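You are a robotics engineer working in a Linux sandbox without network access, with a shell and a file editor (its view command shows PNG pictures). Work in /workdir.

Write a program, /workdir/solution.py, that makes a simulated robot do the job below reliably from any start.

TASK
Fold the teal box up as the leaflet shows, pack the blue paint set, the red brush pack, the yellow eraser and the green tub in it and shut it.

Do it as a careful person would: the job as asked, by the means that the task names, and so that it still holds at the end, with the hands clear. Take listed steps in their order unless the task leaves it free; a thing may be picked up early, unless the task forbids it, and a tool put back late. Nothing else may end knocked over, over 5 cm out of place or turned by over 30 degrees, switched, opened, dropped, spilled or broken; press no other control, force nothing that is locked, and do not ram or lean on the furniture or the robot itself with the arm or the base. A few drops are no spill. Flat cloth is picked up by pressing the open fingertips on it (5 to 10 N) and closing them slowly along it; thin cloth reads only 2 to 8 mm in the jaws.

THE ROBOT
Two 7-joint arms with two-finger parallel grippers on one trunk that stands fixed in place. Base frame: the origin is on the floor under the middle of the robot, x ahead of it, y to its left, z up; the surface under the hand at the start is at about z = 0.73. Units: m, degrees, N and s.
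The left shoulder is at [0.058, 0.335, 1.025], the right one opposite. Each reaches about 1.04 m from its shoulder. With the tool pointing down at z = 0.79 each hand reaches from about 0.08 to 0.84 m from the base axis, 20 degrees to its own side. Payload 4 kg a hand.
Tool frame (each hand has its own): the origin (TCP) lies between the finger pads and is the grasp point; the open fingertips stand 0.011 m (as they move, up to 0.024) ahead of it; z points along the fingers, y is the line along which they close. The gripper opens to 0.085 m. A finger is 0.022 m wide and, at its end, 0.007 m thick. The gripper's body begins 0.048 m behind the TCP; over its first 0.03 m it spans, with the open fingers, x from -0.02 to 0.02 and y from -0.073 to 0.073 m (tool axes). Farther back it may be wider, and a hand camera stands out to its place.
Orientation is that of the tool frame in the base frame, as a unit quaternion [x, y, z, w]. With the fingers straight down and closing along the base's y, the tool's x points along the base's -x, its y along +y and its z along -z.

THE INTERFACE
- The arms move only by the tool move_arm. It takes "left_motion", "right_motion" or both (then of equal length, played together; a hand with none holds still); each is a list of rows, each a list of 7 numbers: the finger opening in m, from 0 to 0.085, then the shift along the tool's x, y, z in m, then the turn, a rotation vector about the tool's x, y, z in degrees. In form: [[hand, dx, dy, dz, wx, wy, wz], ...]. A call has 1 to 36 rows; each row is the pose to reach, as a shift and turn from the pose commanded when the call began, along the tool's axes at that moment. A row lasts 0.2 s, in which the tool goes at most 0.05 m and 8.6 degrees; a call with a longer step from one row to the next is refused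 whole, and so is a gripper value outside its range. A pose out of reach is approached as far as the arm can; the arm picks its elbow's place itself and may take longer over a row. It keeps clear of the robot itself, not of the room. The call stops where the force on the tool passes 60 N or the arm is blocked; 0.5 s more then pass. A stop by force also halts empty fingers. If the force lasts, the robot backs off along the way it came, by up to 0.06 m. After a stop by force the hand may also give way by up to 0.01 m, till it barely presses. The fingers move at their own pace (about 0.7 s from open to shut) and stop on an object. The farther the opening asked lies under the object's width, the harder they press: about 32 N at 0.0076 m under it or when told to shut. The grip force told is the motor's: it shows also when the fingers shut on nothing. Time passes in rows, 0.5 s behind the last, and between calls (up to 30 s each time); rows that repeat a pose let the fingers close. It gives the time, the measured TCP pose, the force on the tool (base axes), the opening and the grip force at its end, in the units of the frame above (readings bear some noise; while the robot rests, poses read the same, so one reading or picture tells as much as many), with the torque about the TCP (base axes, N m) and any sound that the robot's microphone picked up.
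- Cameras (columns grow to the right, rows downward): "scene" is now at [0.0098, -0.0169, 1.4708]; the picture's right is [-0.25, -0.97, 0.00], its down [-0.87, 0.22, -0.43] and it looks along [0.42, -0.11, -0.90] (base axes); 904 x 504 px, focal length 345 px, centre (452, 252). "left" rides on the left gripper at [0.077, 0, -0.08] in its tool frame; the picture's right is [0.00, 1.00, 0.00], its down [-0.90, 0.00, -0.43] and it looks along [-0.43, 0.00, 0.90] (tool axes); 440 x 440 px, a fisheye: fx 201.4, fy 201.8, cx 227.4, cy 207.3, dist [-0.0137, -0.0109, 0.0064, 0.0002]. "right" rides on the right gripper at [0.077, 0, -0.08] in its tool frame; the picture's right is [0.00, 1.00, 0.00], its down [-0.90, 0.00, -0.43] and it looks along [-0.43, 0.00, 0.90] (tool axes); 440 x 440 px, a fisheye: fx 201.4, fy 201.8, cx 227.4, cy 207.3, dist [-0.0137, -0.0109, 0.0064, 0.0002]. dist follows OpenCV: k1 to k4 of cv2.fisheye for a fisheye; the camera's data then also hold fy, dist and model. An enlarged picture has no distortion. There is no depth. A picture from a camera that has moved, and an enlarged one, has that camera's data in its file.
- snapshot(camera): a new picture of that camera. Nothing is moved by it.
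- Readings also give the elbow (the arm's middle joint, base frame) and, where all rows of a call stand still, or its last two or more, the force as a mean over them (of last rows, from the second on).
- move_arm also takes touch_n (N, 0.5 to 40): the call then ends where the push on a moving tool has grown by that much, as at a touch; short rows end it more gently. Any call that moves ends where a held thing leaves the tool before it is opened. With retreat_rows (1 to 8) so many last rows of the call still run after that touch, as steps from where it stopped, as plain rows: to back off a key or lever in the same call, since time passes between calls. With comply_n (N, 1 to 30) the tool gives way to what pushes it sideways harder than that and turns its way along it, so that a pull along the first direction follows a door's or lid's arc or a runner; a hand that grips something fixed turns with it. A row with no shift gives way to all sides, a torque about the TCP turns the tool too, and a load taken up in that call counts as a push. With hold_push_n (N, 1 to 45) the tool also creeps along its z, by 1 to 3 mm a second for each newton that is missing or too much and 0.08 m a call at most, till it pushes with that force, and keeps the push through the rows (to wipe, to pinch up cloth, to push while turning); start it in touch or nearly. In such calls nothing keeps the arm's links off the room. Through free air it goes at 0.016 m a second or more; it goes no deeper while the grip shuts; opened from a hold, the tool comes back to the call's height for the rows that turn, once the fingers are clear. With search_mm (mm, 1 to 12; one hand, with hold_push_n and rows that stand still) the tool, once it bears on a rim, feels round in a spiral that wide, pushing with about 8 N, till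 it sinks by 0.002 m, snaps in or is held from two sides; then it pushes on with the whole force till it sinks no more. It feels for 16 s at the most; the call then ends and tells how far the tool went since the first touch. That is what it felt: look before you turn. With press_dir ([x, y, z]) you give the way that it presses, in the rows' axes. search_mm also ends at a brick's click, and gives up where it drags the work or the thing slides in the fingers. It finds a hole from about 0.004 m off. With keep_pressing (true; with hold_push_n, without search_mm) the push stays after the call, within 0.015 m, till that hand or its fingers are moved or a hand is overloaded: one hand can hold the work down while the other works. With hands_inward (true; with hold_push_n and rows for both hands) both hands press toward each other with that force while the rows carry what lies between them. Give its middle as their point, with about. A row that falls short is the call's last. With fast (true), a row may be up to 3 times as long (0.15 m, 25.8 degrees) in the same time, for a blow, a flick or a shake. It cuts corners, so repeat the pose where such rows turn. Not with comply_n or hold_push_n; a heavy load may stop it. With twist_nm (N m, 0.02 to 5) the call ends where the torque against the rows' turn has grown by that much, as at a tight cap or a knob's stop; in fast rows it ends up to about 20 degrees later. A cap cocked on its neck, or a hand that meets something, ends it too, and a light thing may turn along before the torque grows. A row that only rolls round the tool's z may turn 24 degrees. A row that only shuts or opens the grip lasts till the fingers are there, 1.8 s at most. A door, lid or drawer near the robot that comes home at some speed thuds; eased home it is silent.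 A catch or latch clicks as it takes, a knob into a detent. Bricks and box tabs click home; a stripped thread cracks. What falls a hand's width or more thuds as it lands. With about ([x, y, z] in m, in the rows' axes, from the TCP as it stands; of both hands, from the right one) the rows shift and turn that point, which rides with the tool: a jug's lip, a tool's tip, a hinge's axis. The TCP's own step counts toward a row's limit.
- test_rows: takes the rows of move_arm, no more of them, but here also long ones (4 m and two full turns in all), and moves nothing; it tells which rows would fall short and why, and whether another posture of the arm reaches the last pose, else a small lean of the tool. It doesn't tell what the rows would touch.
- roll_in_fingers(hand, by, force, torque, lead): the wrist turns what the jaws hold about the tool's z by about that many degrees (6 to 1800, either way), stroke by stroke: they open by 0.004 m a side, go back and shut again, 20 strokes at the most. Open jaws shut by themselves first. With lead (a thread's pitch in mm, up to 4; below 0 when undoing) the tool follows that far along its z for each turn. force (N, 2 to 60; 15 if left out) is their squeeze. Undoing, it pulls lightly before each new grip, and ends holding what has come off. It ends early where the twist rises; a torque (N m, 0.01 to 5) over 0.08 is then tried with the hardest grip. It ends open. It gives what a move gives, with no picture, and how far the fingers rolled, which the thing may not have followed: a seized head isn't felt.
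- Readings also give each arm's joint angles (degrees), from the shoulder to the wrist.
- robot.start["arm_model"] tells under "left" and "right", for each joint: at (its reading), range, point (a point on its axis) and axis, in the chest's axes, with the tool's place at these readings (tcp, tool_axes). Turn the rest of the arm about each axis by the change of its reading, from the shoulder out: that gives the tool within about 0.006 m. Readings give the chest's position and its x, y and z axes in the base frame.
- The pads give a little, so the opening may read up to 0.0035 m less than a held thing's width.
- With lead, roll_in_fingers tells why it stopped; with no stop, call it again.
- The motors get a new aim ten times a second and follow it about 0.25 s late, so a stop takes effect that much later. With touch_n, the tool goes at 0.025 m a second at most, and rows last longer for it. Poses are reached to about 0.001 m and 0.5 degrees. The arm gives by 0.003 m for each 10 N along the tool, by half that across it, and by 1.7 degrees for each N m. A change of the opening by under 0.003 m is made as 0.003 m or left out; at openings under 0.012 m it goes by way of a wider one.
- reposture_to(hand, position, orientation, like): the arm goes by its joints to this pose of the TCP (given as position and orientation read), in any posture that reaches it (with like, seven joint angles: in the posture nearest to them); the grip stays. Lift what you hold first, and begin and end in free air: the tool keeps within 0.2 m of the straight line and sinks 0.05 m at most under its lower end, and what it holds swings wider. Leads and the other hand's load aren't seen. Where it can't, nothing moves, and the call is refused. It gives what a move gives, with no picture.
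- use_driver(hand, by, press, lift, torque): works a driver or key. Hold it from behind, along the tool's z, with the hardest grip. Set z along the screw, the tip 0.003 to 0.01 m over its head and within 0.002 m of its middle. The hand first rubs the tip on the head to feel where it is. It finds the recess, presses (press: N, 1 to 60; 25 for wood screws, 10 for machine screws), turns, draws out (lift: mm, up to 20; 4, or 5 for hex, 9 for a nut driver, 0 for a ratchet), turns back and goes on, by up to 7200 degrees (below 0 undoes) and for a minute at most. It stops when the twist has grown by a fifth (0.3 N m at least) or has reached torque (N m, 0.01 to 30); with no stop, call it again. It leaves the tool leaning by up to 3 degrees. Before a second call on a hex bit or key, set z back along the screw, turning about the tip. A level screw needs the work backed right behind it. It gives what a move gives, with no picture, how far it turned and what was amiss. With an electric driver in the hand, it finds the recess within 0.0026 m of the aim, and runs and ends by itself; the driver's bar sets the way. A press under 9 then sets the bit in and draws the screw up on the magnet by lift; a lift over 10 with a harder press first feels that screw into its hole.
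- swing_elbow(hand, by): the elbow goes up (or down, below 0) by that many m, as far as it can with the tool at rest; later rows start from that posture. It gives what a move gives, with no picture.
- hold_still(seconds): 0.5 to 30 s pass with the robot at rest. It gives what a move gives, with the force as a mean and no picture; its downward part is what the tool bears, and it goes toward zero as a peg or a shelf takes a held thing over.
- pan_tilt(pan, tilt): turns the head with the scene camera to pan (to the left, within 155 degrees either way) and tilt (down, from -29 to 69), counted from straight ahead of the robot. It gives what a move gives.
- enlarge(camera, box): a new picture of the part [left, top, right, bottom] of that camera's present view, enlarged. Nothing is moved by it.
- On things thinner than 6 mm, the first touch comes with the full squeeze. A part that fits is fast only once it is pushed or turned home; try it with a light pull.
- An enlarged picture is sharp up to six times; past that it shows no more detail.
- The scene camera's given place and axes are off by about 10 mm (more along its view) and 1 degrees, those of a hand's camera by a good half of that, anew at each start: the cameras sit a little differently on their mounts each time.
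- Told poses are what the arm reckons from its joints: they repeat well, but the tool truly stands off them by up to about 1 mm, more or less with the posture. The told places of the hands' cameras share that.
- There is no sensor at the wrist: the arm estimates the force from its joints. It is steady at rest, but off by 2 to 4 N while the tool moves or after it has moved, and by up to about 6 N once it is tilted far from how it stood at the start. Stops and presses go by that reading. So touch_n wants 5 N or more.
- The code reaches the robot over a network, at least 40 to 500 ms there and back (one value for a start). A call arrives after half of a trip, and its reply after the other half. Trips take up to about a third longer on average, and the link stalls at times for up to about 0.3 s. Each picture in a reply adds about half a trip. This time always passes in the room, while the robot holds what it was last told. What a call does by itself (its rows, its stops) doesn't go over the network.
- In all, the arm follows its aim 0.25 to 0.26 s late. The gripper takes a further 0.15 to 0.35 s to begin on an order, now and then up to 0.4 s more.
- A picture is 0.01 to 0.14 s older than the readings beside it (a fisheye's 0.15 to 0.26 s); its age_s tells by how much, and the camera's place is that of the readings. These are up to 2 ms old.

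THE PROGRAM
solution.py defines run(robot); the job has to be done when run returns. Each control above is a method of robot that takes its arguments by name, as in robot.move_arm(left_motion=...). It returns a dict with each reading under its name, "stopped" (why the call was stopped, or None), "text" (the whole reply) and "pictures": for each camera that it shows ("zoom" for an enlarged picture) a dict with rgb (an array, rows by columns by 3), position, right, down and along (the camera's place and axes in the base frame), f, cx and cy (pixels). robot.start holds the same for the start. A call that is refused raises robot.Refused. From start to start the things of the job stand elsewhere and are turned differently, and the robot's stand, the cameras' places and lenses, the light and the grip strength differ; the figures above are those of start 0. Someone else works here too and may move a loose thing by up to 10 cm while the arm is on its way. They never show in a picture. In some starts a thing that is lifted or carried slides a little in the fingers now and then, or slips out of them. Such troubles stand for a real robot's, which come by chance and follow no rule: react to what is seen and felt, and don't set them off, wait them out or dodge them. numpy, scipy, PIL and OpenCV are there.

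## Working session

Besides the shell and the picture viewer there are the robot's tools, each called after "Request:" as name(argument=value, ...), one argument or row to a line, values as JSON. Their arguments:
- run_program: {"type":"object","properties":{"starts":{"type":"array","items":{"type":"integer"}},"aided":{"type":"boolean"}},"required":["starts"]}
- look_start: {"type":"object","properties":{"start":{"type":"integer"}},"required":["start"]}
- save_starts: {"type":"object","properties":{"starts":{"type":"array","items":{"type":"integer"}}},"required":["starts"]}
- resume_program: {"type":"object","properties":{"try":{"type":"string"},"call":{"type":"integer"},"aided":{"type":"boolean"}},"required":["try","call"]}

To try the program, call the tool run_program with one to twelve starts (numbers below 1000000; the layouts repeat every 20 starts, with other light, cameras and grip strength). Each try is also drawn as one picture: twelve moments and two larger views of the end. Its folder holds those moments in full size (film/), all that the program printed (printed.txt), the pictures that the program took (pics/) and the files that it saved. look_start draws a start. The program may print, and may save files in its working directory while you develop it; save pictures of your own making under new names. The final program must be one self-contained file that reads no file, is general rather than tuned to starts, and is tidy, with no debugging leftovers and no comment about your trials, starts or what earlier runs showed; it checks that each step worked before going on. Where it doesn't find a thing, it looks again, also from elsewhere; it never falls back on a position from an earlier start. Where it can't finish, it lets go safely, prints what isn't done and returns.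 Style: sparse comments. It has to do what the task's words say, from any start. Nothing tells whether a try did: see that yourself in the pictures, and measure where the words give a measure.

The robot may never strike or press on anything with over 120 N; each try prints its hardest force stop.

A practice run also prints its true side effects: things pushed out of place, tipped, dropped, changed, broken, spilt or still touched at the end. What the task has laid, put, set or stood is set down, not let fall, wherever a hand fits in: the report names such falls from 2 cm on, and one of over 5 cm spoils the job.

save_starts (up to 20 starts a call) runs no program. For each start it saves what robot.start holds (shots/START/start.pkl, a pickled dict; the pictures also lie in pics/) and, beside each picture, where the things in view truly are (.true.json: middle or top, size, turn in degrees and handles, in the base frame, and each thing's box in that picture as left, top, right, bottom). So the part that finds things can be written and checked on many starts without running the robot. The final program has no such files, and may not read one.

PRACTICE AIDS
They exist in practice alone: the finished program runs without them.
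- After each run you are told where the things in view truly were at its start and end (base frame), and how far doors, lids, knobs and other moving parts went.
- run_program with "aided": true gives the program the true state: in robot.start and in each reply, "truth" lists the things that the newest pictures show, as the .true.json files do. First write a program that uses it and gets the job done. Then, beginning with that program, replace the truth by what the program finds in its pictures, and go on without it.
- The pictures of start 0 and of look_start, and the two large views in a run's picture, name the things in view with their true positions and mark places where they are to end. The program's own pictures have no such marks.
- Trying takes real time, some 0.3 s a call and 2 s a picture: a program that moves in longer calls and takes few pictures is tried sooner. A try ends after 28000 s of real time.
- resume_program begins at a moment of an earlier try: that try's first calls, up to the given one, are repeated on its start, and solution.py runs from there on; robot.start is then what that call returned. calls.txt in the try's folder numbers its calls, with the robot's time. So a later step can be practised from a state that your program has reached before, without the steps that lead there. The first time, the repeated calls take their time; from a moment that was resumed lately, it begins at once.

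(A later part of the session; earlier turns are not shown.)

Request:
run_program(
  starts=[43,51,33,35,38,39],
  aided=true,
)

```text
start 43: the program ran to its end; ended at 807 s after 315 calls; force stops 0; side effects: none; picture: runs/060_start43/film.png
truly, at the start (base frame, m): teal box middle [0.49, -0.135, 0.731], turned 162.0 degrees; blue paint set middle [0.567, 0.223, 0.752], turned -150.0 degrees; teal box inside top [0.489, -0.137, 0.733], turned 162.0 degrees; red brush pack middle [0.611, 0.147, 0.751], turned -150.0 degrees; yellow eraser middle [0.555, 0.328, 0.751], turned -150.0 degrees; green tub middle [0.482, 0.287, 0.76], turned -150.0 degrees; teal box right side middle [0.388, -0.102, 0.731], turned to -0.0 degrees (shut 90.0, open 0.0); teal box front wall middle [0.524, -0.028, 0.731], turned to -0.0 degrees (shut 90.0, open 0.0); teal box right front ear middle [0.422, 0.005, 0.731], turned to -0.0 degrees (shut 90.0, open 0.0); teal box wall top middle [0.533, -0.001, 0.731], turned to -0.0 degrees (shut 90.0, open 0.0); teal box back wall middle [0.455, -0.242, 0.731], turned to -0.0 degrees (shut 90.0, open 0.0); teal box right back ear middle [0.354, -0.209, 0.731], turned to 0.0 degrees (shut 90.0, open 0.0); starter goods board middle [0.561, 0.234, 0.736], turned -150.0 degrees; teal box inner wall middle [0.542, 0.027, 0.731], turned to -0.0 degrees (shut 90.0, open 0.0); teal box left side middle [0.592, -0.168, 0.731], turned to -0.0 degrees (shut 90.0, open 0.0); teal box left front ear middle [0.626, -0.061, 0.731], turned to -0.0 degrees (shut 90.0, open 0.0)
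truly, at the end (base frame, m): teal box middle [0.455, -0.197, 0.731], turned 176.0 degrees; blue paint set middle [0.456, -0.2, 0.743], turned 176.0 degrees; teal box inside top [0.455, -0.198, 0.733], turned 176.0 degrees; red brush pack middle [0.454, -0.255, 0.742], turned 177.0 degrees; yellow eraser middle [0.431, -0.149, 0.742], turned 176.0 degrees; green tub middle [0.487, -0.154, 0.751], turned -153.0 degrees; teal box wall top middle [0.461, -0.113, 0.782], turned to 91.9 degrees (shut 90.0, open 0.0); teal box front wall middle [0.462, -0.11, 0.757], turned to 89.4 degrees (shut 90.0, open 0.0); teal box inner wall middle [0.461, -0.117, 0.757], turned to 87.3 degrees (shut 90.0, open 0.0); teal box lid flap middle [0.461, -0.121, 0.757], turned to 88.9 degrees (shut 90.0, open 0.0); teal box right front ear middle [0.409, -0.11, 0.757], turned to 89.6 degrees (shut 90.0, open 0.0); teal box back wall middle [0.449, -0.283, 0.757], turned to 90.2 degrees (shut 90.0, open 0.0); teal box left back ear middle [0.502, -0.284, 0.757], turned to 89.7 degrees (shut 90.0, open 0.0); teal box right back ear middle [0.397, -0.276, 0.757], turned to 90.0 degrees (shut 90.0, open 0.0); teal box lid middle [0.455, -0.201, 0.78], turned to 91.4 degrees (shut 90.0, open 0.0); teal box right lid wing middle [0.378, -0.193, 0.76], turned to 88.0 degrees (shut 90.0, open 0.0)
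truly, parts that move: teal box right side turns from 90 (shut) to 0 (open) degrees: -0 at the start, -0 to 149.5 on the way, 89.8 at the end; teal box front wall turns from 90 (shut) to 0 (open) degrees: -0 at the start, -0.1 to 90.9 on the way, 89.4 at the end; teal box right front ear turns from 90 (shut) to 0 (open) degrees: -0 at the start, -39.4 to 155 on the way, 89.6 at the end; teal box wall top turns from 90 (shut) to 0 (open) degrees: -0 at the start, -1.6 to 92 on the way, 91.9 at the end; teal box back wall turns from 90 (shut) to 0 (open) degrees: -0 at the start, -0.6 to 90.5 on the way, 90.2 at the end; teal box right back ear turns from 90 (shut) to 0 (open) degrees: 0 at the start, -39.3 to 157 on the way, 90 at the end; teal box inner wall turns from 90 (shut) to 0 (open) degrees: -0 at the start, -0 to 109.8 on the way, 87.3 at the end; teal box left side turns from 90 (shut) to 0 (open) degrees: -0 at the start, -0 to 146.6 on the way, 89.7 at the end

start 51: the program ran to its end; ended at 946 s after 358 calls; force stops 0; side effects: none; picture: runs/060_start51/film.png
truly, at the start (base frame, m): teal box middle [0.552, -0.188, 0.731], turned 142.0 degrees; blue paint set middle [0.643, 0.186, 0.752], turned 77.0 degrees; teal box inside top [0.551, -0.189, 0.733], turned 142.0 degrees; red brush pack middle [0.557, 0.206, 0.751], turned 77.0 degrees; yellow eraser middle [0.728, 0.124, 0.751], turned 77.0 degrees; green tub middle [0.746, 0.206, 0.76], turned 77.0 degrees; teal box right side middle [0.468, -0.121, 0.731], turned to 0.0 degrees (shut 90.0, open 0.0); teal box right front ear middle [0.538, -0.033, 0.731], turned to -0.0 degrees (shut 90.0, open 0.0); teal box front wall middle [0.622, -0.1, 0.731], turned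 to -0.0 degrees (shut 90.0, open 0.0); teal box wall top middle [0.64, -0.077, 0.731], turned to -0.0 degrees (shut 90.0, open 0.0); teal box inner wall middle [0.657, -0.055, 0.731], turned to -0.0 degrees (shut 90.0, open 0.0); teal box right back ear middle [0.399, -0.209, 0.731], turned to 0.0 degrees (shut 90.0, open 0.0); teal box back wall middle [0.482, -0.276, 0.731], turned to -0.0 degrees (shut 90.0, open 0.0); teal box left side middle [0.636, -0.254, 0.731], turned to -0.0 degrees (shut 90.0, open 0.0); teal box left front ear middle [0.706, -0.166, 0.731], turned to -0.0 degrees (shut 90.0, open 0.0); starter goods board middle [0.654, 0.184, 0.736], turned 77.0 degrees
truly, at the end (base frame, m): teal box middle [0.534, 0.03, 0.731], turned 171.0 degrees; blue paint set middle [0.531, 0.024, 0.743], turned -9.0 degrees; teal box inside top [0.534, 0.028, 0.733], turned 171.0 degrees; red brush pack middle [0.522, -0.014, 0.742], turned -9.0 degrees; yellow eraser middle [0.514, 0.076, 0.742], turned -10.0 degrees; green tub middle [0.571, 0.068, 0.751], turned 36.0 degrees; teal box wall top middle [0.547, 0.112, 0.783], turned to 90.3 degrees (shut 90.0, open 0.0); teal box front wall middle [0.548, 0.116, 0.757], turned to 89.4 degrees (shut 90.0, open 0.0); teal box inner wall middle [0.547, 0.109, 0.757], turned to 88.9 degrees (shut 90.0, open 0.0); teal box right side middle [0.453, 0.043, 0.757], turned to 89.2 degrees (shut 90.0, open 0.0); teal box lid flap middle [0.514, -0.094, 0.933], turned to 90.1 degrees (shut 90.0, open 0.0); teal box right lid wing middle [0.435, -0.071, 0.856], turned to 76.6 degrees (shut 90.0, open 0.0); teal box lid middle [0.513, -0.102, 0.85], turned to 34.0 degrees (shut 90.0, open 0.0); starter goods board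 middle [0.655, 0.185, 0.736], turned 77.0 degrees; teal box right back ear middle [0.468, -0.043, 0.757], turned to 91.1 degrees (shut 90.0, open 0.0); teal box left side middle [0.615, 0.017, 0.757], turned to 89.4 degrees (shut 90.0, open 0.0)
truly, parts that move: teal box right side turns from 90 (shut) to 0 (open) degrees: 0 at the start, 0 to 152.9 on the way, 89.2 at the end; teal box right front ear turns from 90 (shut) to 0 (open) degrees: -0 at the start, -52.6 to 153.1 on the way, 89.6 at the end; teal box front wall turns from 90 (shut) to 0 (open) degrees: -0 at the start, -0.1 to 90.6 on the way, 89.4 at the end; teal box wall top turns from 90 (shut) to 0 (open) degrees: -0 at the start, -1.5 to 96.1 on the way, 90.3 at the end; teal box inner wall turns from 90 (shut) to 0 (open) degrees: -0 at the start, -0 to 105.2 on the way, 88.9 at the end; teal box right back ear turns from 90 (shut) to 0 (open) degrees: 0 at the start, -52.5 to 155.3 on the way, 91.1 at the end; teal box back wall turns from 90 (shut) to 0 (open) degrees: -0 at the start, -0.7 to 91.5 on the way, 47.1 at the end; teal box left side turns from 90 (shut) to 0 (open) degrees: -0 at the start, -0 to 145.6 on the way, 89.4 at the end
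Trouble: shutting the lid
Trouble: shutting the lid
Trouble: shutting the lid
GAVE UP shut

start 33: the program ran to its end; ended at 861 s after 323 calls; force stops 0; side effects: none; picture: runs/060_start33/film.png
truly, at the start (base frame, m): teal box middle [0.443, -0.159, 0.731], turned 170.0 degrees; blue paint set middle [0.534, 0.166, 0.752], turned 180.0 degrees; teal box inside top [0.443, -0.161, 0.733], turned 170.0 degrees; red brush pack middle [0.533, 0.078, 0.751], turned 180.0 degrees; yellow eraser middle [0.576, 0.263, 0.751], turned 180.0 degrees; green tub middle [0.492, 0.263, 0.76], turned 180.0 degrees; starter goods board middle [0.534, 0.178, 0.736], turned 180.0 degrees; teal box front wall middle [0.462, -0.049, 0.731], turned to -0.0 degrees (shut 90.0, open 0.0); teal box right side middle [0.337, -0.141, 0.731], turned to -0.0 degrees (shut 90.0, open 0.0); teal box wall top middle [0.467, -0.02, 0.731], turned to -0.0 degrees (shut 90.0, open 0.0); teal box left side middle [0.548, -0.178, 0.731], turned to -0.0 degrees (shut 90.0, open 0.0); teal box right front ear middle [0.357, -0.03, 0.731], turned to -0.0 degrees (shut 90.0, open 0.0); teal box inner wall middle [0.472, 0.008, 0.731], turned to -0.0 degrees (shut 90.0, open 0.0); teal box left front ear middle [0.568, -0.067, 0.731], turned to -0.0 degrees (shut 90.0, open 0.0); teal box back wall middle [0.424, -0.27, 0.731], turned to -0.0 degrees (shut 90.0, open 0.0); teal box right back ear middle [0.318, -0.251, 0.731], turned to 0.0 degrees (shut 90.0, open 0.0)
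truly, at the end (base frame, m): teal box middle [0.461, -0.194, 0.731], turned 176.0 degrees; blue paint set middle [0.461, -0.197, 0.743], turned 176.0 degrees; teal box inside top [0.461, -0.196, 0.733], turned 176.0 degrees; red brush pack middle [0.457, -0.252, 0.742], turned 176.0 degrees; yellow eraser middle [0.438, -0.146, 0.742], turned 176.0 degrees; green tub middle [0.492, -0.15, 0.751], turned 177.0 degrees; teal box wall top middle [0.467, -0.111, 0.783], turned to 90.3 degrees (shut 90.0, open 0.0); teal box front wall middle [0.467, -0.107, 0.757], turned to 89.4 degrees (shut 90.0, open 0.0); teal box inner wall middle [0.466, -0.114, 0.757], turned to 88.9 degrees (shut 90.0, open 0.0); teal box lid flap middle [0.466, -0.118, 0.757], turned to 89.1 degrees (shut 90.0, open 0.0); teal box right front ear middle [0.414, -0.107, 0.757], turned to 89.6 degrees (shut 90.0, open 0.0); teal box back wall middle [0.455, -0.28, 0.757], turned to 90.4 degrees (shut 90.0, open 0.0); teal box right back ear middle [0.402, -0.273, 0.757], turned to 89.9 degrees (shut 90.0, open 0.0); teal box left back ear middle [0.508, -0.281, 0.757], turned to 89.9 degrees (shut 90.0, open 0.0); teal box lid middle [0.46, -0.198, 0.78], turned to 91.2 degrees (shut 90.0, open 0.0); starter goods board middle [0.534, 0.178, 0.736], turned 180.0 degrees
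truly, parts that move: teal box front wall turns from 90 (shut) to 0 (open) degrees: -0 at the start, -0.1 to 90.8 on the way, 89.4 at the end; teal box right side turns from 90 (shut) to 0 (open) degrees: -0 at the start, -0 to 146.5 on the way, 89.3 at the end; teal box wall top turns from 90 (shut) to 0 (open) degrees: -0 at the start, -1.5 to 95.4 on the way, 90.3 at the end; teal box left side turns from 90 (shut) to 0 (open) degrees: -0 at the start, -0 to 145.7 on the way, 89.3 at the end; teal box right front ear turns from 90 (shut) to 0 (open) degrees: -0 at the start, -27.9 to 153.2 on the way, 89.6 at the end; teal box inner wall turns from 90 (shut) to 0 (open) degrees: -0 at the start, -0 to 109.9 on the way, 88.9 at the end; teal box left front ear turns from 90 (shut) to 0 (open) degrees: -0 at the start, -26.6 to 149.9 on the way, 89.6 at the end; teal box back wall turns from 90 (shut) to 0 (open) degrees: -0 at the start, -0.9 to 90.5 on the way, 90.4 at the end

start 35: the program ran to its end; ended at 916 s after 322 calls; force stops 0; side effects: none; picture: runs/060_start35/film.png
truly, at the start (base frame, m): teal box middle [0.504, -0.079, 0.732], turned 175.0 degrees; blue paint set middle [0.431, 0.241, 0.753], turned 144.0 degrees; teal box inside top [0.504, -0.081, 0.733], turned 175.0 degrees; red brush pack middle [0.379, 0.17, 0.752], turned 144.0 degrees; yellow eraser middle [0.522, 0.294, 0.752], turned 144.0 degrees; green tub middle [0.455, 0.343, 0.761], turned 144.0 degrees; teal box left side middle [0.611, -0.089, 0.732], turned to -0.0 degrees (shut 90.0, open 0.0); teal box back wall middle [0.494, -0.191, 0.732], turned to -0.0 degrees (shut 90.0, open 0.0); teal box front wall middle [0.514, 0.033, 0.732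], turned to 0.0 degrees (shut 90.0, open 0.0); teal box left back ear middle [0.6, -0.2, 0.732], turned to 0.0 degrees (shut 90.0, open 0.0); starter box leaflet middle [0.779, -0.128, 0.863], turned -93.0 degrees; teal box right side middle [0.397, -0.069, 0.732], turned to 0.0 degrees (shut 90.0, open 0.0); teal box left front ear middle [0.621, 0.023, 0.732], turned to -0.0 degrees (shut 90.0, open 0.0); teal box wall top middle [0.517, 0.062, 0.732], turned to -0.1 degrees (shut 90.0, open 0.0); teal box right back ear middle [0.387, -0.18, 0.732], turned to 0.0 degrees (shut 90.0, open 0.0); teal box inner wall middle [0.52, 0.09, 0.732], turned to -0.0 degrees (shut 90.0, open 0.0)
truly, at the end (base frame, m): teal box middle [0.456, -0.195, 0.731], turned 177.0 degrees; blue paint set middle [0.454, -0.199, 0.743], turned 176.0 degrees; teal box inside top [0.455, -0.197, 0.733], turned 177.0 degrees; red brush pack middle [0.453, -0.255, 0.742], turned 177.0 degrees; yellow eraser middle [0.43, -0.148, 0.742], turned 176.0 degrees; green tub middle [0.485, -0.151, 0.751], turned 141.0 degrees; teal box wall top middle [0.46, -0.112, 0.782], turned to 90.8 degrees (shut 90.0, open 0.0); teal box front wall middle [0.461, -0.108, 0.757], turned to 89.4 degrees (shut 90.0, open 0.0); teal box inner wall middle [0.46, -0.115, 0.757], turned to 88.4 degrees (shut 90.0, open 0.0); teal box lid flap middle [0.46, -0.119, 0.757], turned to 88.1 degrees (shut 90.0, open 0.0); teal box right front ear middle [0.408, -0.109, 0.757], turned to 89.6 degrees (shut 90.0, open 0.0); teal box back wall middle [0.45, -0.282, 0.757], turned to 89.6 degrees (shut 90.0, open 0.0); teal box left back ear middle [0.504, -0.281, 0.757], turned to 89.6 degrees (shut 90.0, open 0.0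); teal box right back ear middle [0.398, -0.275, 0.757], turned to 89.6 degrees (shut 90.0, open 0.0); teal box lid middle [0.455, -0.2, 0.78], turned to 92.1 degrees (shut 90.0, open 0.0); teal box right lid wing middle [0.378, -0.193, 0.76], turned to 87.9 degrees (shut 90.0, open 0.0)
truly, parts that move: teal box left side turns from 90 (shut) to 0 (open) degrees: -0 at the start, -0 to 146.6 on the way, 89.3 at the end; teal box back wall turns from 90 (shut) to 0 (open) degrees: -0 at the start, -0.6 to 90.5 on the way, 89.6 at the end; teal box front wall turns from 90 (shut) to 0 (open) degrees: 0 at the start, -1.2 to 90.8 on the way, 89.4 at the end; teal box left back ear turns from 90 (shut) to 0 (open) degrees: 0 at the start, -27.9 to 154 on the way, 89.6 at the end; teal box right side turns from 90 (shut) to 0 (open) degrees: 0 at the start, 0 to 147.8 on the way, 89.3 at the end; teal box left front ear turns from 90 (shut) to 0 (open) degrees: -0 at the start, -27.9 to 148.5 on the way, 89.6 at the end; teal box wall top turns from 90 (shut) to 0 (open) degrees: -0.1 at the start, -1.6 to 96.1 on the way, 90.8 at the end; teal box right back ear turns from 90 (shut) to 0 (open) degrees: 0 at the start, -32.2 to 155.2 on the way, 89.6 at the end

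start 38: the program ran to its end; ended at 801 s after 323 calls; force stops 0; side effects: none; picture: runs/060_start38/film.png
truly, at the start (base frame, m): teal box middle [0.564, -0.194, 0.731], turned 143.0 degrees; blue paint set middle [0.584, 0.256, 0.752], turned 60.0 degrees; teal box inside top [0.563, -0.195, 0.733], turned 143.0 degrees; red brush pack middle [0.508, 0.3, 0.751], turned 60.0 degrees; yellow eraser middle [0.648, 0.172, 0.751], turned 60.0 degrees; green tub middle [0.689, 0.245, 0.76], turned 60.0 degrees; starter goods board middle [0.595, 0.25, 0.736], turned 60.0 degrees; teal box right side middle [0.479, -0.129, 0.731], turned to -0.0 degrees (shut 90.0, open 0.0); teal box right front ear middle [0.547, -0.039, 0.731], turned to -0.0 degrees (shut 90.0, open 0.0); teal box right back ear middle [0.411, -0.218, 0.731], turned to 0.0 degrees (shut 90.0, open 0.0); teal box front wall middle [0.632, -0.105, 0.731], turned to -0.0 degrees (shut 90.0, open 0.0); teal box back wall middle [0.496, -0.283, 0.731], turned to -0.0 degrees (shut 90.0, open 0.0); teal box wall top middle [0.65, -0.082, 0.731], turned to -0.0 degrees (shut 90.0, open 0.0); teal box inner wall middle [0.667, -0.059, 0.731], turned to -0.0 degrees (shut 90.0, open 0.0); teal box right lid wing middle [0.352, -0.312, 0.731], turned to 0.0 degrees (shut 90.0, open 0.0); teal box left side middle [0.649, -0.259, 0.731], turned to -0.0 degrees (shut 90.0, open 0.0)
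truly, at the end (base frame, m): teal box middle [0.452, -0.194, 0.731], turned 178.0 degrees; blue paint set middle [0.456, -0.197, 0.743], turned -2.0 degrees; teal box inside top [0.452, -0.196, 0.733], turned 178.0 degrees; red brush pack middle [0.451, -0.251, 0.742], turned -2.0 degrees; yellow eraser middle [0.425, -0.146, 0.742], turned -3.0 degrees; green tub middle [0.483, -0.153, 0.751], turned 61.0 degrees; teal box wall top middle [0.455, -0.111, 0.782], turned to 91.0 degrees (shut 90.0, open 0.0); teal box front wall middle [0.455, -0.107, 0.757], turned to 89.4 degrees (shut 90.0, open 0.0); teal box inner wall middle [0.455, -0.114, 0.757], turned to 88.2 degrees (shut 90.0, open 0.0); teal box lid flap middle [0.455, -0.118, 0.757], turned to 89.3 degrees (shut 90.0, open 0.0); teal box right front ear middle [0.403, -0.109, 0.757], turned to 89.6 degrees (shut 90.0, open 0.0); teal box back wall middle [0.449, -0.28, 0.757], turned to 90.4 degrees (shut 90.0, open 0.0); teal box right back ear middle [0.396, -0.275, 0.757], turned to 90.0 degrees (shut 90.0, open 0.0); teal box left back ear middle [0.502, -0.279, 0.757], turned to 90.0 degrees (shut 90.0, open 0.0); teal box lid middle [0.452, -0.199, 0.78], turned to 91.0 degrees (shut 90.0, open 0.0); teal box right lid wing middle [0.374, -0.193, 0.761], turned to 87.9 degrees (shut 90.0, open 0.0)
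truly, parts that move: teal box right side turns from 90 (shut) to 0 (open) degrees: -0 at the start, -0 to 150.8 on the way, 89.4 at the end; teal box right front ear turns from 90 (shut) to 0 (open) degrees: -0 at the start, -44.7 to 147.5 on the way, 89.6 at the end; teal box right back ear turns from 90 (shut) to 0 (open) degrees: 0 at the start, -44.7 to 156.7 on the way, 90 at the end; teal box front wall turns from 90 (shut) to 0 (open) degrees: -0 at the start, -0.1 to 90.8 on the way, 89.4 at the end; teal box back wall turns from 90 (shut) to 0 (open) degrees: -0 at the start, -0.7 to 90.5 on the way, 90.4 at the end; teal box wall top turns from 90 (shut) to 0 (open) degrees: -0 at the start, -1.6 to 96 on the way, 91 at the end; teal box inner wall turns from 90 (shut) to 0 (open) degrees: -0 at the start, -0 to 110.2 on the way, 88.2 at the end; teal box right lid wing turns from 90 (shut) to 0 (open) degrees: 0 at the start, 0 to 145.3 on the way, 87.9 at the end

start 39: the program ran to its end; ended at 768 s after 309 calls; force stops 0; side effects: none; picture: runs/060_start39/film.png
truly, at the start (base frame, m): teal box middle [0.52, -0.163, 0.731], turned -179.0 degrees; blue paint set middle [0.593, 0.257, 0.752], turned -56.0 degrees; teal box inside top [0.52, -0.165, 0.733], turned -179.0 degrees; red brush pack middle [0.665, 0.307, 0.751], turned -56.0 degrees; yellow eraser middle [0.489, 0.236, 0.751], turned -56.0 degrees; green tub middle [0.537, 0.167, 0.76], turned -56.0 degrees; teal box front wall middle [0.518, -0.051, 0.731], turned to -0.0 degrees (shut 90.0, open 0.0); teal box left side middle [0.627, -0.161, 0.731], turned to -0.0 degrees (shut 90.0, open 0.0); teal box right side middle [0.412, -0.165, 0.731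], turned to -0.0 degrees (shut 90.0, open 0.0); teal box wall top middle [0.517, -0.022, 0.731], turned to -0.0 degrees (shut 90.0, open 0.0); teal box left front ear middle [0.625, -0.049, 0.731], turned to -0.0 degrees (shut 90.0, open 0.0); teal box back wall middle [0.522, -0.276, 0.731], turned to -0.0 degrees (shut 90.0, open 0.0); teal box right front ear middle [0.411, -0.053, 0.731], turned to -0.0 degrees (shut 90.0, open 0.0); teal box inner wall middle [0.516, 0.006, 0.731], turned to -0.0 degrees (shut 90.0, open 0.0); teal box left back ear middle [0.629, -0.273, 0.731], turned to 0.0 degrees (shut 90.0, open 0.0); teal box right back ear middle [0.415, -0.277, 0.731], turned to 0.0 degrees (shut 90.0, open 0.0)
truly, at the end (base frame, m): teal box middle [0.459, -0.195, 0.731], turned 177.0 degrees; blue paint set middle [0.46, -0.198, 0.743], turned -4.0 degrees; teal box inside top [0.459, -0.197, 0.733], turned 177.0 degrees; red brush pack middle [0.454, -0.254, 0.742], turned -4.0 degrees; yellow eraser middle [0.434, -0.145, 0.742], turned -5.0 degrees; green tub middle [0.492, -0.152, 0.751], turned -57.0 degrees; teal box wall top middle [0.464, -0.112, 0.783], turned to 89.8 degrees (shut 90.0, open 0.0); teal box front wall middle [0.464, -0.108, 0.757], turned to 89.4 degrees (shut 90.0, open 0.0); teal box inner wall middle [0.464, -0.115, 0.757], turned to 89.4 degrees (shut 90.0, open 0.0); teal box lid flap middle [0.464, -0.119, 0.758], turned to 89.6 degrees (shut 90.0, open 0.0); teal box right front ear middle [0.412, -0.109, 0.757], turned to 89.6 degrees (shut 90.0, open 0.0); teal box back wall middle [0.454, -0.281, 0.757], turned to 90.4 degrees (shut 90.0, open 0.0); teal box left back ear middle [0.508, -0.28, 0.757], turned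 to 91.4 degrees (shut 90.0, open 0.0); teal box right back ear middle [0.401, -0.274, 0.757], turned to 91.6 degrees (shut 90.0, open 0.0); teal box lid middle [0.459, -0.2, 0.781], turned to 90.7 degrees (shut 90.0, open 0.0); teal box right lid wing middle [0.382, -0.192, 0.761], turned to 87.9 degrees (shut 90.0, open 0.0)
truly, parts that move: teal box front wall turns from 90 (shut) to 0 (open) degrees: -0 at the start, -0.1 to 90.9 on the way, 89.4 at the end; teal box left side turns from 90 (shut) to 0 (open) degrees: -0 at the start, -0 to 144.1 on the way, 89.2 at the end; teal box right side turns from 90 (shut) to 0 (open) degrees: -0 at the start, -0 to 147.2 on the way, 89.2 at the end; teal box wall top turns from 90 (shut) to 0 (open) degrees: -0 at the start, -1.6 to 91 on the way, 89.8 at the end; teal box left front ear turns from 90 (shut) to 0 (open) degrees: -0 at the start, -22.2 to 147.9 on the way, 89.6 at the end; teal box back wall turns from 90 (shut) to 0 (open) degrees: -0 at the start, -0.8 to 90.5 on the way, 90.4 at the end; teal box right front ear turns from 90 (shut) to 0 (open) degrees: -0 at the start, -29.5 to 151.2 on the way, 89.6 at the end; teal box inner wall turns from 90 (shut) to 0 (open) degrees: -0 at the start, -0 to 110.1 on the way, 89.4 at the end
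```

```bash
cd /workdir && ./sum.sh 060; cat lg.sh; cat sum.sh
```

```text
== 060_start33 END 30 B 90.4 L 91.2 P 89.1 W- 87.5 W+ 87.5 S- 89.3 S+ 89.3 lid z 50.0
  1 survey:799 t2 L18(-50,376,285.7) w0.0 g17 R12(41,-137,285.8) J7=166 w0.0 g17
 46 bend_side:903 t119 L4(-126,36,92.9) J7=-169 w30.0
 53 crack:889 t131 L-4(-127,36,27.8) J7=-163 w30.0
130 straighten_sides:958 t336 L2(-90,31,41.0) J7=-161 w29.6 R26(90,30,41.5) w30.0
156 roll_front:1009 t411 L40(-0,185,54.5) ELBOW0.40 w49.9
169 roll_front:1009 t446 L40(1,185,54.2) ELBOW0.40 w50.3 box(0,1 y0 t0)
   calls: bend_flap 7 shut 16 carry 6 swing 8 roll_front 20 bend_side 14 raise_front 6 swing_back 6 bend_top 5 pick 8 bend_wing 14 bend_ear 20 crack 15 lift_lid 5
== 060_start35 END 30 B 89.6 L 92.1 P 88.1 W- 87.5 W+ 87.5 S- 89.3 S+ 89.3 lid z 50.0
  1 survey:799 t3 L-38(-70,295,285.7) J7=-165 w0.0 g18 R10(-24,-223,285.1) J7=167 w0.0 g15
 44 bend_side:903 t123 L2(-127,34,93.8) J7=-169 w30.0
 51 crack:889 t134 L-4(-127,35,28.7) J7=-163 w30.0
128 straighten_sides:958 t352 L0(-91,30,41.4) J7=-161 w30.4 R30(90,30,40.3) w30.0
154 roll_front:1009 t430 L38(-0,184,55.1) ELBOW0.39 w50.3
165 roll_front:1009 t462 L38(-1,185,54.2) ELBOW0.39 w50.0 box(1,1 y-0 t0)
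   calls: bend_flap 7 shut 16 carry 6 swing 8 roll_front 18 bend_side 14 raise_front 6 swing_back 6 bend_top 5 pick 8 bend_wing 14 bend_ear 20 crack 15 lift_lid 5
== 060_start38 END 30 B 90.4 L 91.0 P 89.3 W- 87.6 W+ 87.5 S- 89.4 S+ 89.4 lid z 50.0
  1 survey:799 t2 L12(-332,268,286.1) w0.0 g23 R8(-19,-148,285.7) J7=169 w0.0 g22
  6 feel_table:789 t32 R18(7,-10,35.0) J7=-160 w0.0 g21
 33 set_elbow:211 t82 R36(61,-40,129.5) J7=-162 w30.1
 46 bend_side:903 t114 L2(-127,37,93.0) J7=-168 e(0,2,-0) w30.1
 53 crack:889 t124 L-4(-126,36,28.3) J7=-163 w30.1
130 straighten_sides:958 t318 L0(-91,31,42.0) J7=-161 w30.4 R28(90,29,42.0) w30.1
156 roll_front:1009 t388 L36(1,185,54.4) ELBOW0.39 w49.7
168 roll_front:1009 t419 L44(-1,185,54.0) ELBOW0.42 w50.0 box(-0,-1 y0 t0)
   calls: bend_flap 7 shut 16 carry 6 swing 8 roll_front 20 bend_side 14 raise_front 6 swing_back 6 bend_top 5 pick 8 bend_wing 14 bend_ear 20 crack 15 lift_lid 5
== 060_start39 END 30 B 90.4 L 90.7 P 89.6 W- 87.5 W+ 87.5 S- 89.2 S+ 89.2 lid z 51.0
  1 survey:799 t2 L-24(-53,384,285.8) J7=-176 w0.0 g30 R14(-63,-136,285.6) J7=165 w0.0 g30
 44 bend_side:903 t105 L4(-127,35,92.7) J7=-169 w30.0
 51 crack:889 t114 L-4(-127,35,28.4) J7=-163 w30.0
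127 straighten_sides:958 t304 L0(-91,29,40.9) J7=-160 w29.6 R30(91,29,41.2) w30.0
153 roll_front:1009 t374 L38(0,184,54.4) ELBOW0.39 w50.3
   calls: bend_flap 7 shut 16 carry 6 swing 8 roll_front 9 bend_side 14 raise_front 6 swing_back 6 bend_top 5 pick 8 bend_wing 14 bend_ear 20 crack 15 lift_lid 5
== 060_start43 END 30 B 90.2 L 91.4 P 88.9 W- 87.9 W+ 87.8 S- 89.8 S+ 89.7 lid z 50.0
  1 survey:799 t2 L12(-139,328,285.6) w0.0 g18 R10(23,-166,285.9) J7=169 w0.0 g26
  6 feel_table:789 t32 R26(13,-7,35.1) J7=-160 w0.0 g25
 46 bend_side:903 t114 L2(-127,35,92.5) J7=-169 w30.0
 53 crack:889 t123 L-4(-127,36,27.5) J7=-163 w30.0
160 roll_front:1009 t404 L38(-1,184,53.9) ELBOW0.39 w50.0
   calls: bend_flap 7 shut 16 carry 6 swing 8 roll_front 9 bend_side 14 raise_front 6 swing_back 6 bend_top 5 pick 8 bend_wing 14 bend_ear 20 crack 19 lift_lid 5
== 060_start51 
  1 survey:799 t2 L20(-323,265,286.1) w0.0 g17 R12(-3,-146,285.8) J7=166 w0.0 g16
  6 feel_table:789 t32 R24(36,24,35.0) J7=-162 w0.0 g15
 33 set_elbow:211 t89 R36(60,-40,130.3) J7=-165 w30.1
 45 bend_side:903 t120 L8(-127,34,92.2) J7=-161 w30.1
155 roll_front:1009 t416 L40(0,184,54.4) ELBOW0.39 w50.4
    saw B 27/22 L 13/17 MOVED to 0.519 -0.062 -10
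PRINT Trouble: shutting the lid
    saw B 13/-0 L 29/30 MOVED to 0.526 -0.021 -9
PRINT Trouble: shutting the lid
    saw ERR(-0,-3 y-0) B 45/48 L 35/34 MOVED to 0.535 0.033 -9
   calls: bend_flap 7 shut 56 carry 6 swing 8 roll_front 9 bend_side 14 raise_front 6 swing_back 6 bend_top 5 pick 8 bend_wing 14 bend_ear 20 crack 15 lift_lid 5
#!/bin/bash
# lg.sh run from to : condensed log between calls
awk -v a=${2:-0} -v b=${3:-9999} '$1 ~ /^[0-9]+$/ {n=$1} n>=a && n<=b' runs/$1/log.txt | grep -v ' snap$\| enla$\| t[0-9]*$' | sed 's/STOP row.*held thing left.*/LEFT/' | cut -c1-${4:-150}
#!/bin/bash
# sum.sh RUNPREFIX : troubles and end state of each start of a run
for d in /workdir/runs/$1*; do echo "== $(basename $d) $(grep '^END 30' $d/log.txt)"
grep -a '!! hard\|SHORT\|Trouble\|MOVED\|GAVE\|Traceback\|clear_wall:.*w9\|FELL\|put:.*held thing\|ERR\|ELBOW\|J7=\|None' $d/log.txt | sed 's/STOP row.*held thing left.*/LEFT/' | cut -c1-${2:-130} | head -${3:-10}
awk '$1 ~ /^[0-9]+$/ {split($2,a,":"); c[a[1]]++} END {printf "   calls:"; for (k in c) if (k ~ /shove|carry|crack|bend_|raise_front|roll_front|lift_lid|swing|pick|shut/) printf " %s %d", k, c[k]; print ""}' $d/log.txt; done
```

View /workdir/runs/060_start51/film.png

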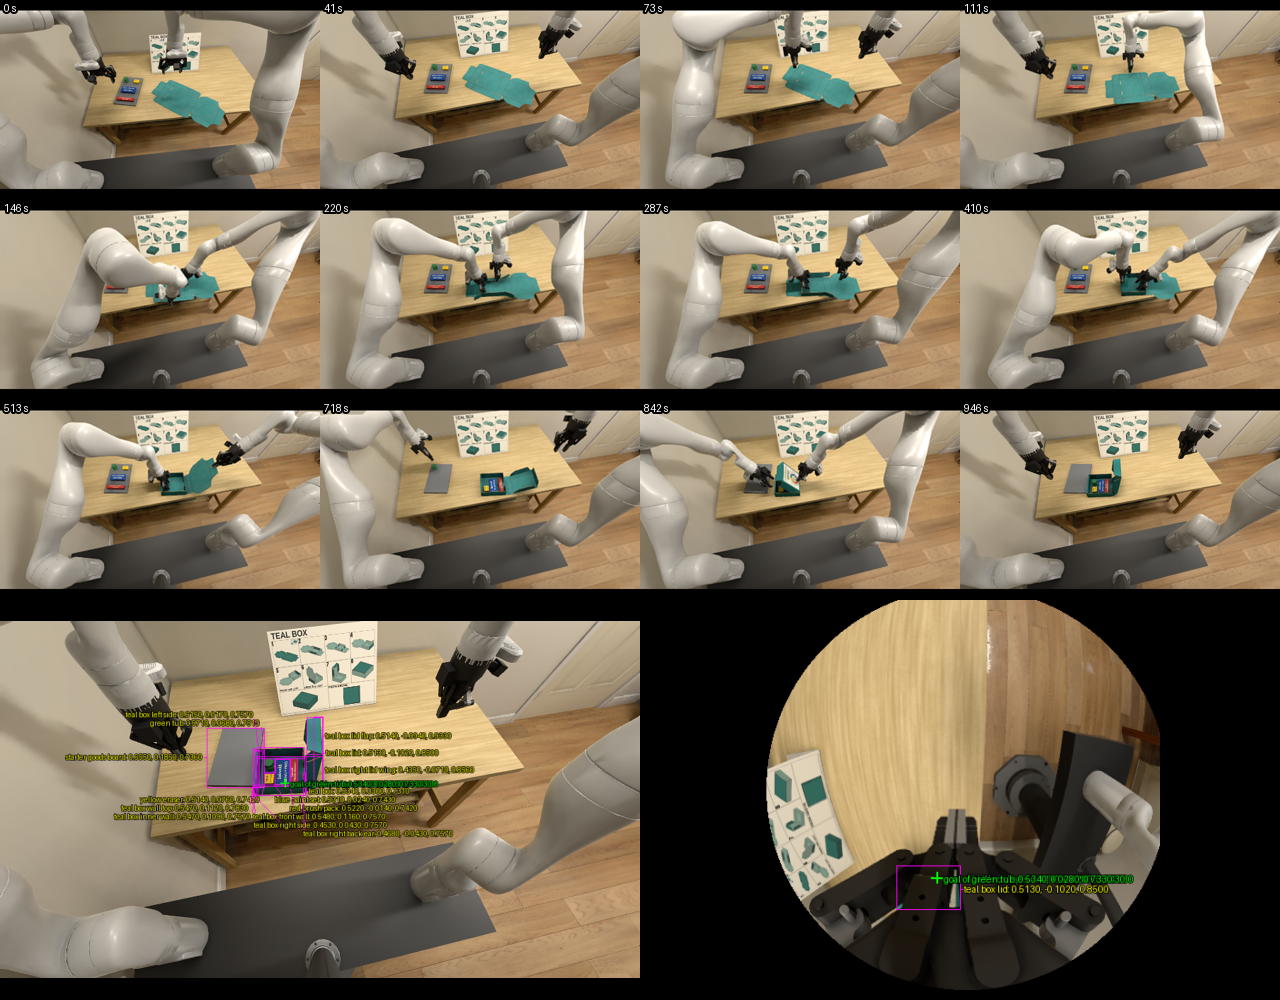

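```bash
cd /workdir && grep -n 'shut' runs/060_start51/log.txt | head -3; ./lg.sh 060_start51 283 330 230
```

```text
332:== stage 8 shut (after call 288)
333:289 shut:1300 enla
335:290 shut:1308 t751 L14(-1,98,31.0) w59.6 R6(-1,-340,53.0) w0.0 g17
283 put:1257 t732 L12(28,47,77.9) w36.0 g21
284 put:1258 t735 L12(29,47,18.6) w36.0 g21
285 release:1217 t738 L12(29,47,109.2) w40.9
    good m0.6 green tub [29. 47.] z3 err [0. 1.] y-37 foot3
287 stand_by:1158 t742 L-12(-1,169,110.0) w40.9
288 set_elbow:211 t744 L12(-1,169,110.4) w40.9
== stage 8 shut (after call 288)
    saw B 10/9 L 14/15 P 72/72 W- 87/86 W+ 87/86
290 shut:1308 t751 L14(-1,98,31.0) w59.6 R6(-1,-340,53.0) w0.0 g17
291 shut:1310 t754 R6(0,-209,160.2) w0.0 g12 L27
292 shut:1311 t758 R26(0,-139,39.9) w0.0 g18 L23 B41
293 shut:1313 t762 R6(-0,-94,58.1) w0.0 g12 B90
295 shut:1316 t770 L14(5,115,31.0) e(5,17,-1) F(0,20,6) w62.5 g5 R12(8,-46,83.2) e(7,-16,7) F(0,-25,14) w0.0 g12 box(6,19 y1 t0) L40 EB- 107 EB+ 106 W- 84
296 shut:1318 t772 L14(-1,138,57.7) e(-0,63,-88) w59.6 R14(3,-31,82.4) e(3,-2,6) w0.0 g12 box(2,37 y1 t0) EB- 101 EB+ 101 LEFT
297 shut:1318 t773 R14(2,-32,80.5) e(2,-2,4) F(3,-2,8) w0.0 g12 EB- 96 EB+ 96
298 shut:1318 t777 L16(0,82,142.4) w59.6 R14(1,-31,77.2) e(1,-2,1) w0.0 g12 box(3,58 y0 t0) L14 P114 EB- 94 EB+ 94 W- 82
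299 shut:1319 t778 L16(-0,71,103.9) w59.6 L18 P156 EB- 92 EB+ 91
300 shut:1320 t782 R10(0,-99,25.9) w0.0 g18 box(2,139 y0 t0) L21 P116 B22
301 shut:1322 t784 L16(0,44,66.0) w59.6
302 shut:1323 t788 L18(0,84,41.5) w59.6
304 shut:1325 t794 L16(0,191,157.8) w59.6 R2(-0,-230,148.2) w0.0 g18 P81 L17
    saw B 27/22 L 13/17 MOVED to 0.519 -0.062 -10
PRINT Trouble: shutting the lid
309 let_go:784 t803 L16(-3,65,224.5) w71.6 box(0,-1 y1 t0)
310 let_go:784 t806 R2(2,-380,216.2) w12.1
311 aside:771 t809 L4(-137,283,285.6) w0.0 g14 B24
312 aside:771 t811 R2(-27,-369,286.1) w0.0 g18
313 set_elbow:211 t814 R18(-27,-369,286.2) e(1,-2,0) w0.0 g18
    saw B 26/24 L 14/17 P 81/81 W- 83/82 W+ 87/86
315 shut:1308 t821 L12(0,98,31.5) w60.5 R22(-0,-341,86.7) w0.0 g17
316 shut:1310 t824 R22(-0,-209,160.0) w0.0 g18 L19
317 shut:1311 t828 R56(-0,-139,39.0) w0.0 g18 B43
318 shut:1313 t831 R20(-0,-94,58.0) w0.0 g12 box(-0,1 y0 t0) B90 L23
320 shut:1316 t840 L12(4,116,31.6) e(4,18,-0) F(0,20,2) w61.6 g5 R30(6,-46,82.6) e(5,-16,6) F(2,-28,16) w0.0 g13 box(5,19 y0 t0) L40 EB- 116 EB+ 115 W- 79
321 shut:1318 t842 L12(-0,139,57.5) e(0,64,-88) w59.6 R30(-0,-29,78.4) e(-0,-0,2) w0.0 g12 box(0,41 y0 t0) EB- 98 EB+ 98 LEFT
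322 shut:1318 t846 L16(-1,81,143.7) w59.6 box(-0,57 y1 t0) L15 P121 EB- 92 EB+ 92
323 shut:1319 t848 L16(-0,72,104.6) w59.6 L19 B89 P156
324 shut:1320 t851 R24(1,-100,26.9) e(1,-2,1) w0.0 g18 box(1,92 y0 t0) L62 P147 B-0 S- 89
325 shut:1322 t854 L16(-0,45,66.4) w59.6
326 shut:1323 t857 L16(-0,83,42.0) w59.6
328 shut:1325 t863 L16(-1,192,158.0) w59.6 R18(-0,-231,146.9) w0.0 g18 box(1,40 y0 t0) P85 L30
```

```bash
cd /workdir && ./lg.sh 060_start38 300 330 230; grep -a 'saw' runs/060_start51/log.txt | tail -32
```

```text
300 release:1217 t714 L4(30,46,108.3) w40.9
    good m0.8 green tub [32. 46.] z3 err [2. 5.] y-55 foot3
302 stand_by:1158 t718 L-12(1,169,109.9) w40.9
303 set_elbow:211 t720 L12(1,168,109.9) w40.9
== stage 8 shut (after call 303)
    saw B 10/9 L 17/18 P 72/72 W- 88/87 W+ 87/86
305 shut:1308 t726 L20(-0,98,31.9) w59.6 R10(0,-341,60.4) w0.0 g22
306 shut:1310 t730 R8(-0,-209,159.7) w0.0 g18 box(1,0 y0 t0) L29
307 shut:1311 t734 R28(-1,-139,39.5) w0.0 g18 L26 B40
308 shut:1313 t736 R10(-0,-93,57.7) w0.0 g21 B90
310 shut:1316 t744 R18(-0,-29,76.7) F(3,-5,1) w0.0 g18 L68
311 shut:1318 t748 L16(-1,81,142.5) w59.6
312 shut:1319 t750 L16(-1,71,103.6) w59.6
313 shut:1320 t753 R14(-0,-99,25.4) w0.0 g23 B89 L66
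314 shut:1322 t756 L16(-0,46,67.5) w59.9 B86 P92 EB- 89 L82
315 shut:1323 t758 L16(0,84,41.4) w59.9 box(1,2 y0 t0) B90 P89 L91
317 shut:1325 t764 L16(-1,191,157.8) w59.6 R6(0,-231,148.6) w0.0 g23
    saw B 88/90 L 94/91
320 :0 t770 box(1,-2 y0 t0)
END 0.5 B 90.4 L 91.0 P 89.3 W- 87.6 W+ 87.5 S- 89.4 S+ 89.4 lid z 50.0
END 30 B 90.4 L 91.0 P 89.3 W- 87.6 W+ 87.5 S- 89.4 S+ 89.4 lid z 50.0
    saw S- 90/91
    saw S+ 87/86
    saw S- 87/87 EF- 89/90
    saw S+ 83/82 EF+ 89/88
    saw S- 86/86 EB- 93/92
    saw S+ 84/83 EB+ 93/91
    saw S- 91/92 S+ 88/87
    saw F 40/40
    saw F 88/90
    saw F 88/89
    saw EB- 92/92 EB+ 92/91
    saw B 2/0 L 21/-0 P 3/1
    saw B 38/90 L 18/18 P -3/-1
    saw B 39/90 L 11/14 W- 88/88
    saw W- 88/88
    saw B 41/90 L 11/13 W+ 86/88
    saw W+ 86/88
    saw B 10/9 L 14/18 P 72/80
    saw P 72/80
    saw B 10/9 L 14/15 P 72/72 W- 87/86 W+ 87/86
    saw B 27/22 L 13/17 MOVED to 0.519 -0.062 -10
    saw B 26/24 L 14/17 P 81/81 W- 83/82 W+ 87/86
    saw B 13/-0 L 29/30 MOVED to 0.526 -0.021 -9
    saw B 14/12 L 27/30 P 86/85 W- 79/79 W+ 88/86
    saw ERR(-0,-3 y-0) B 45/48 L 35/34 MOVED to 0.535 0.033 -9
```

```bash
cd /workdir && grep -a ' S- \| S+ \| EB' runs/060_start51/log.txt | cut -c1-170 | tail -42; cat src/b_model.py | head -70; ls runs/060_start51 runs/060_start51/film
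```

```text
 56 crack:896 t144 L-2(-128,35,28.6) w29.5 S- 31
 57 bend_side:913 t146 L0(-112,35,4.5) w30.1 S- 16
 58 bend_side:914 t149 L0(-88,35,34.7) e(-2,-0,0) F(-6,-1,2) w30.8 g3 S- 59
 59 bend_side:916 t152 L-2(-33,35,31.7) e(-1,0,7) F(-7,3,11) w30.8 S- 139 EF- -7 EB- -7
 60 bend_side:922 t153 L-2(-30,35,28.5) e(-1,-0,11) F(-8,4,16) w31.1 g3 S- 145 EF- -22 EB- -22
 61 bend_side:923 t164 L-2(-28,35,23.7) e(1,-0,6) F(-4,1,9) w30.4 S- 153 EF- -53 EB- -52
 62 bend_side:924 t166 L0(-87,35,82.8) w29.5 S- 91 EF- -27 EB- -27
    saw S- 90/91
 76 crack:892 t193 R24(94,-39,43.6) e(9,-4,5) F(11,-4,5) w32.4 g5 box(-2,-2 y-1 t0) S+ 51
 78 crack:896 t198 R26(127,-34,28.3) w30.1 S+ 26
 79 bend_side:913 t201 R24(112,-36,4.2) w30.4 S+ 17
 80 bend_side:914 t204 R24(89,-36,34.3) e(3,-1,-0) w31.1 S+ 59
 81 bend_side:916 t208 R24(37,-35,31.4) e(3,-0,4) F(4,0,8) w30.8 S+ 136 EB+ -3 EF+ -3
 82 bend_side:922 t209 R24(37,-35,27.6) e(6,0,7) F(5,-0,12) w31.7 g3 S+ 142 EB+ -13 EF+ -13
 83 bend_side:923 t220 S+ 146 EB+ -26 EF+ -26
 84 bend_side:924 t222 R24(88,-36,82.0) w30.1 S+ 86 EB+ -11 EF+ -11
    saw S+ 87/86
 95 bend_ear:944 t243 L24(-47,51,14.0) w0.0 g15 box(3,-2 y-1 t0) EF- 153 S- 87
    saw S- 87/87 EF- 89/90
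101 bend_ear:944 t264 L30(47,51,14.5) w0.0 g16 EF+ 149 S+ 82
    saw S+ 83/82 EF+ 89/88
115 bend_ear:944 t300 R28(-49,-48,15.3) w0.0 g17 EB- 155
117 bend_ear:946 t310 R30(-48,-115,85.6) e(0,0,2) w0.0 g17 EB- 92
    saw S- 86/86 EB- 93/92
121 bend_ear:944 t319 R34(52,-48,15.1) w0.0 g17 EB+ 155 S+ 84
123 bend_ear:946 t330 R36(48,-116,85.3) w0.0 g17 EB+ 91
    saw S+ 84/83 EB+ 93/91
130 straighten_sides:959 t345 L0(-91,31,83.2) w30.4 R24(91,30,82.7) w30.1 S+ 87 S- 92
    saw S- 91/92 S+ 88/87
152 bend_top:994 t403 L0(1,79,53.3) e(1,-2,22) F(-7,7,31) w0.0 g12 T89 I28 S+ 89
154 bend_top:997 t412 L2(1,131,124.9) w0.0 g18 S+ 87 T53 F52 EF+ 88
158 roll_front:1013 t427 L18(-0,78,17.7) e(-0,-2,-1) w22.0 g11 T96 I64 EF+ 90 S+ 90
    saw EB- 92/92 EB+ 92/91
295 shut:1316 t770 L14(5,115,31.0) e(5,17,-1) F(0,20,6) w62.5 g5 R12(8,-46,83.2) e(7,-16,7) F(0,-25,14) w0.0 g12 box(6,19 y1 t0) L40 EB- 107 EB+ 106 W- 84
296 shut:1318 t772 L14(-1,138,57.7) e(-0,63,-88) w59.6 R14(3,-31,82.4) e(3,-2,6) w0.0 g12 box(2,37 y1 t0) EB- 101 EB+ 101 STOP row 3 left: held thing left tool; commanded
297 shut:1318 t773 R14(2,-32,80.5) e(2,-2,4) F(3,-2,8) w0.0 g12 EB- 96 EB+ 96
298 shut:1318 t777 L16(0,82,142.4) w59.6 R14(1,-31,77.2) e(1,-2,1) w0.0 g12 box(3,58 y0 t0) L14 P114 EB- 94 EB+ 94 W- 82
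299 shut:1319 t778 L16(-0,71,103.9) w59.6 L18 P156 EB- 92 EB+ 91
320 shut:1316 t840 L12(4,116,31.6) e(4,18,-0) F(0,20,2) w61.6 g5 R30(6,-46,82.6) e(5,-16,6) F(2,-28,16) w0.0 g13 box(5,19 y0 t0) L40 EB- 116 EB+ 115 W- 79
321 shut:1318 t842 L12(-0,139,57.5) e(0,64,-88) w59.6 R30(-0,-29,78.4) e(-0,-0,2) w0.0 g12 box(0,41 y0 t0) EB- 98 EB+ 98 STOP row 3 left: held thing left tool; commanded 
322 shut:1318 t846 L16(-1,81,143.7) w59.6 box(-0,57 y1 t0) L15 P121 EB- 92 EB+ 92
324 shut:1320 t851 R24(1,-100,26.9) e(1,-2,1) w0.0 g18 box(1,92 y0 t0) L62 P147 B-0 S- 89


CARD = 2.6
EAR_FOOT = 85


def mirrored(half):
    return [(-x, y) for x, y in half[:1]] + half + [(-x, y) for x, y in half[:0:-1]]


def blank():
    """name: (parent, outline as it lies flat); an outline runs anticlockwise and begins with its crease."""
    shapes = {
        'floor': (None, mirrored([(81.5, -86.6), (81.5, 86.6)])),
        'front': ('floor', mirrored([(82, 86.6), (82, 137.8)])),
        'top': ('front', mirrored([(82, 137.8), (82, 144.5)])),
        'inner': ('top', mirrored([(78.5, 144.5), (76.5, 194.7), (63, 194.7), (61, 197.2), (28, 197.2), (26, 194.7)])),
        'back': ('floor', mirrored([(-82, -86.6), (-82, -137.7)])),
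        'lid': ('back', mirrored([(-77.5, -137.7), (-77.5, -300.7)])),
        'flap': ('lid', mirrored([(-72.4, -300.7), (-60.4, -343.7)]))}
    ear = lambda end: [(EAR_FOOT, 83.3), (130.8, 83.3), (130.8, end - 20), (120, end), (EAR_FOOT, end)]
    for s, tag in ((-1, '-'), (1, '+')):
        for name, parent, outline, e in (
                ('side', 'floor', [(81.5, 83.3), (81.5, -83.3), (132.7, -83.3), (132.7, 83.3)], 1),
                ('front ear', 'side' + tag, ear(143.7), 1), ('back ear', 'side' + tag, ear(141.5), -1),
                ('wing', 'lid', [(77.5, -142.7), (77.5, -295), (120, -278), (120, -190), (109.5, -170.7),
                                 (101.5, -158.2), (91.5, -148.2)], 1)):
            points = [(s * x, e * y) for x, y in outline]
            shapes[name + tag] = parent, points if s * e > 0 else points[1::-1] + points[:1:-1]
    return shapes


class Panel:
    def __init__(self, parent, outline):
        corners = np.array([(x, y, CARD / 2) for x, y in outline])
        self.parent, self.pivot, self.axis = parent, corners[0], corners[1] - corners[0]
        points, tangents = [], []
        for a, b in zip(corners, np.roll(corners, -1, 0)):
            if abs(a[0]) == abs(b[0]) == EAR_FOOT:
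                continue
            length = np.linalg.norm(b - a)
            for s in np.linspace(0, 1, int(length / 5) + 2)[1:-1]:
                points.append(a + (b - a) * s)
                tangents.append((b - a) / length)
        self.points, self.tangents = np.array(points), np.array(tangents)


PANELS = {name: Panel(*shape) for name, shape in blank().items()}
FLAT = dict.fromkeys(PANELS, 0.0)


def descendants(name):
    return [name] + [d for n, p in PANELS.items() if p.parent == name for d in descendants(n)]


def outline(box, fold, eye, names=PANELS):
    """Points on the edges of the faces that look toward eye, the edges' directions and their outward normals."""
    placed = {'floor': (np.eye(3), np.zeros(3))}

    def place(name):
        if name not in placed:
            panel = PANELS[name]
            (R, t), bend = place(panel.parent), turn(panel.axis, fold[name])
            placed[name] = R @ bend, t + R @ (panel.pivot - bend @ panel.pivot)
        return placed[name]

    parts, eye = [], box.local(eye)
    for name in names:
        (R, t), panel = place(name), PANELS[name]
        points, tangents = panel.points @ R.T + t, panel.tangents @ R.T
runs/060_start51:
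calls.txt
film
film.png
index.pkl
log.txt
pics
printed.txt
solution.py
stage0.pkl
stage1.pkl
stage2.pkl
stage3.pkl
stage4.pkl
stage5.pkl
stage6.pkl
stage7.pkl
stage8.pkl

runs/060_start51/film:
00_0s.png
01_41s.png
02_73s.png
03_111s.png
04_146s.png
05_220s.png
06_287s.png
07_410s.png
08_513s.png
09_718s.png
10_842s.png
11_946s.png
```

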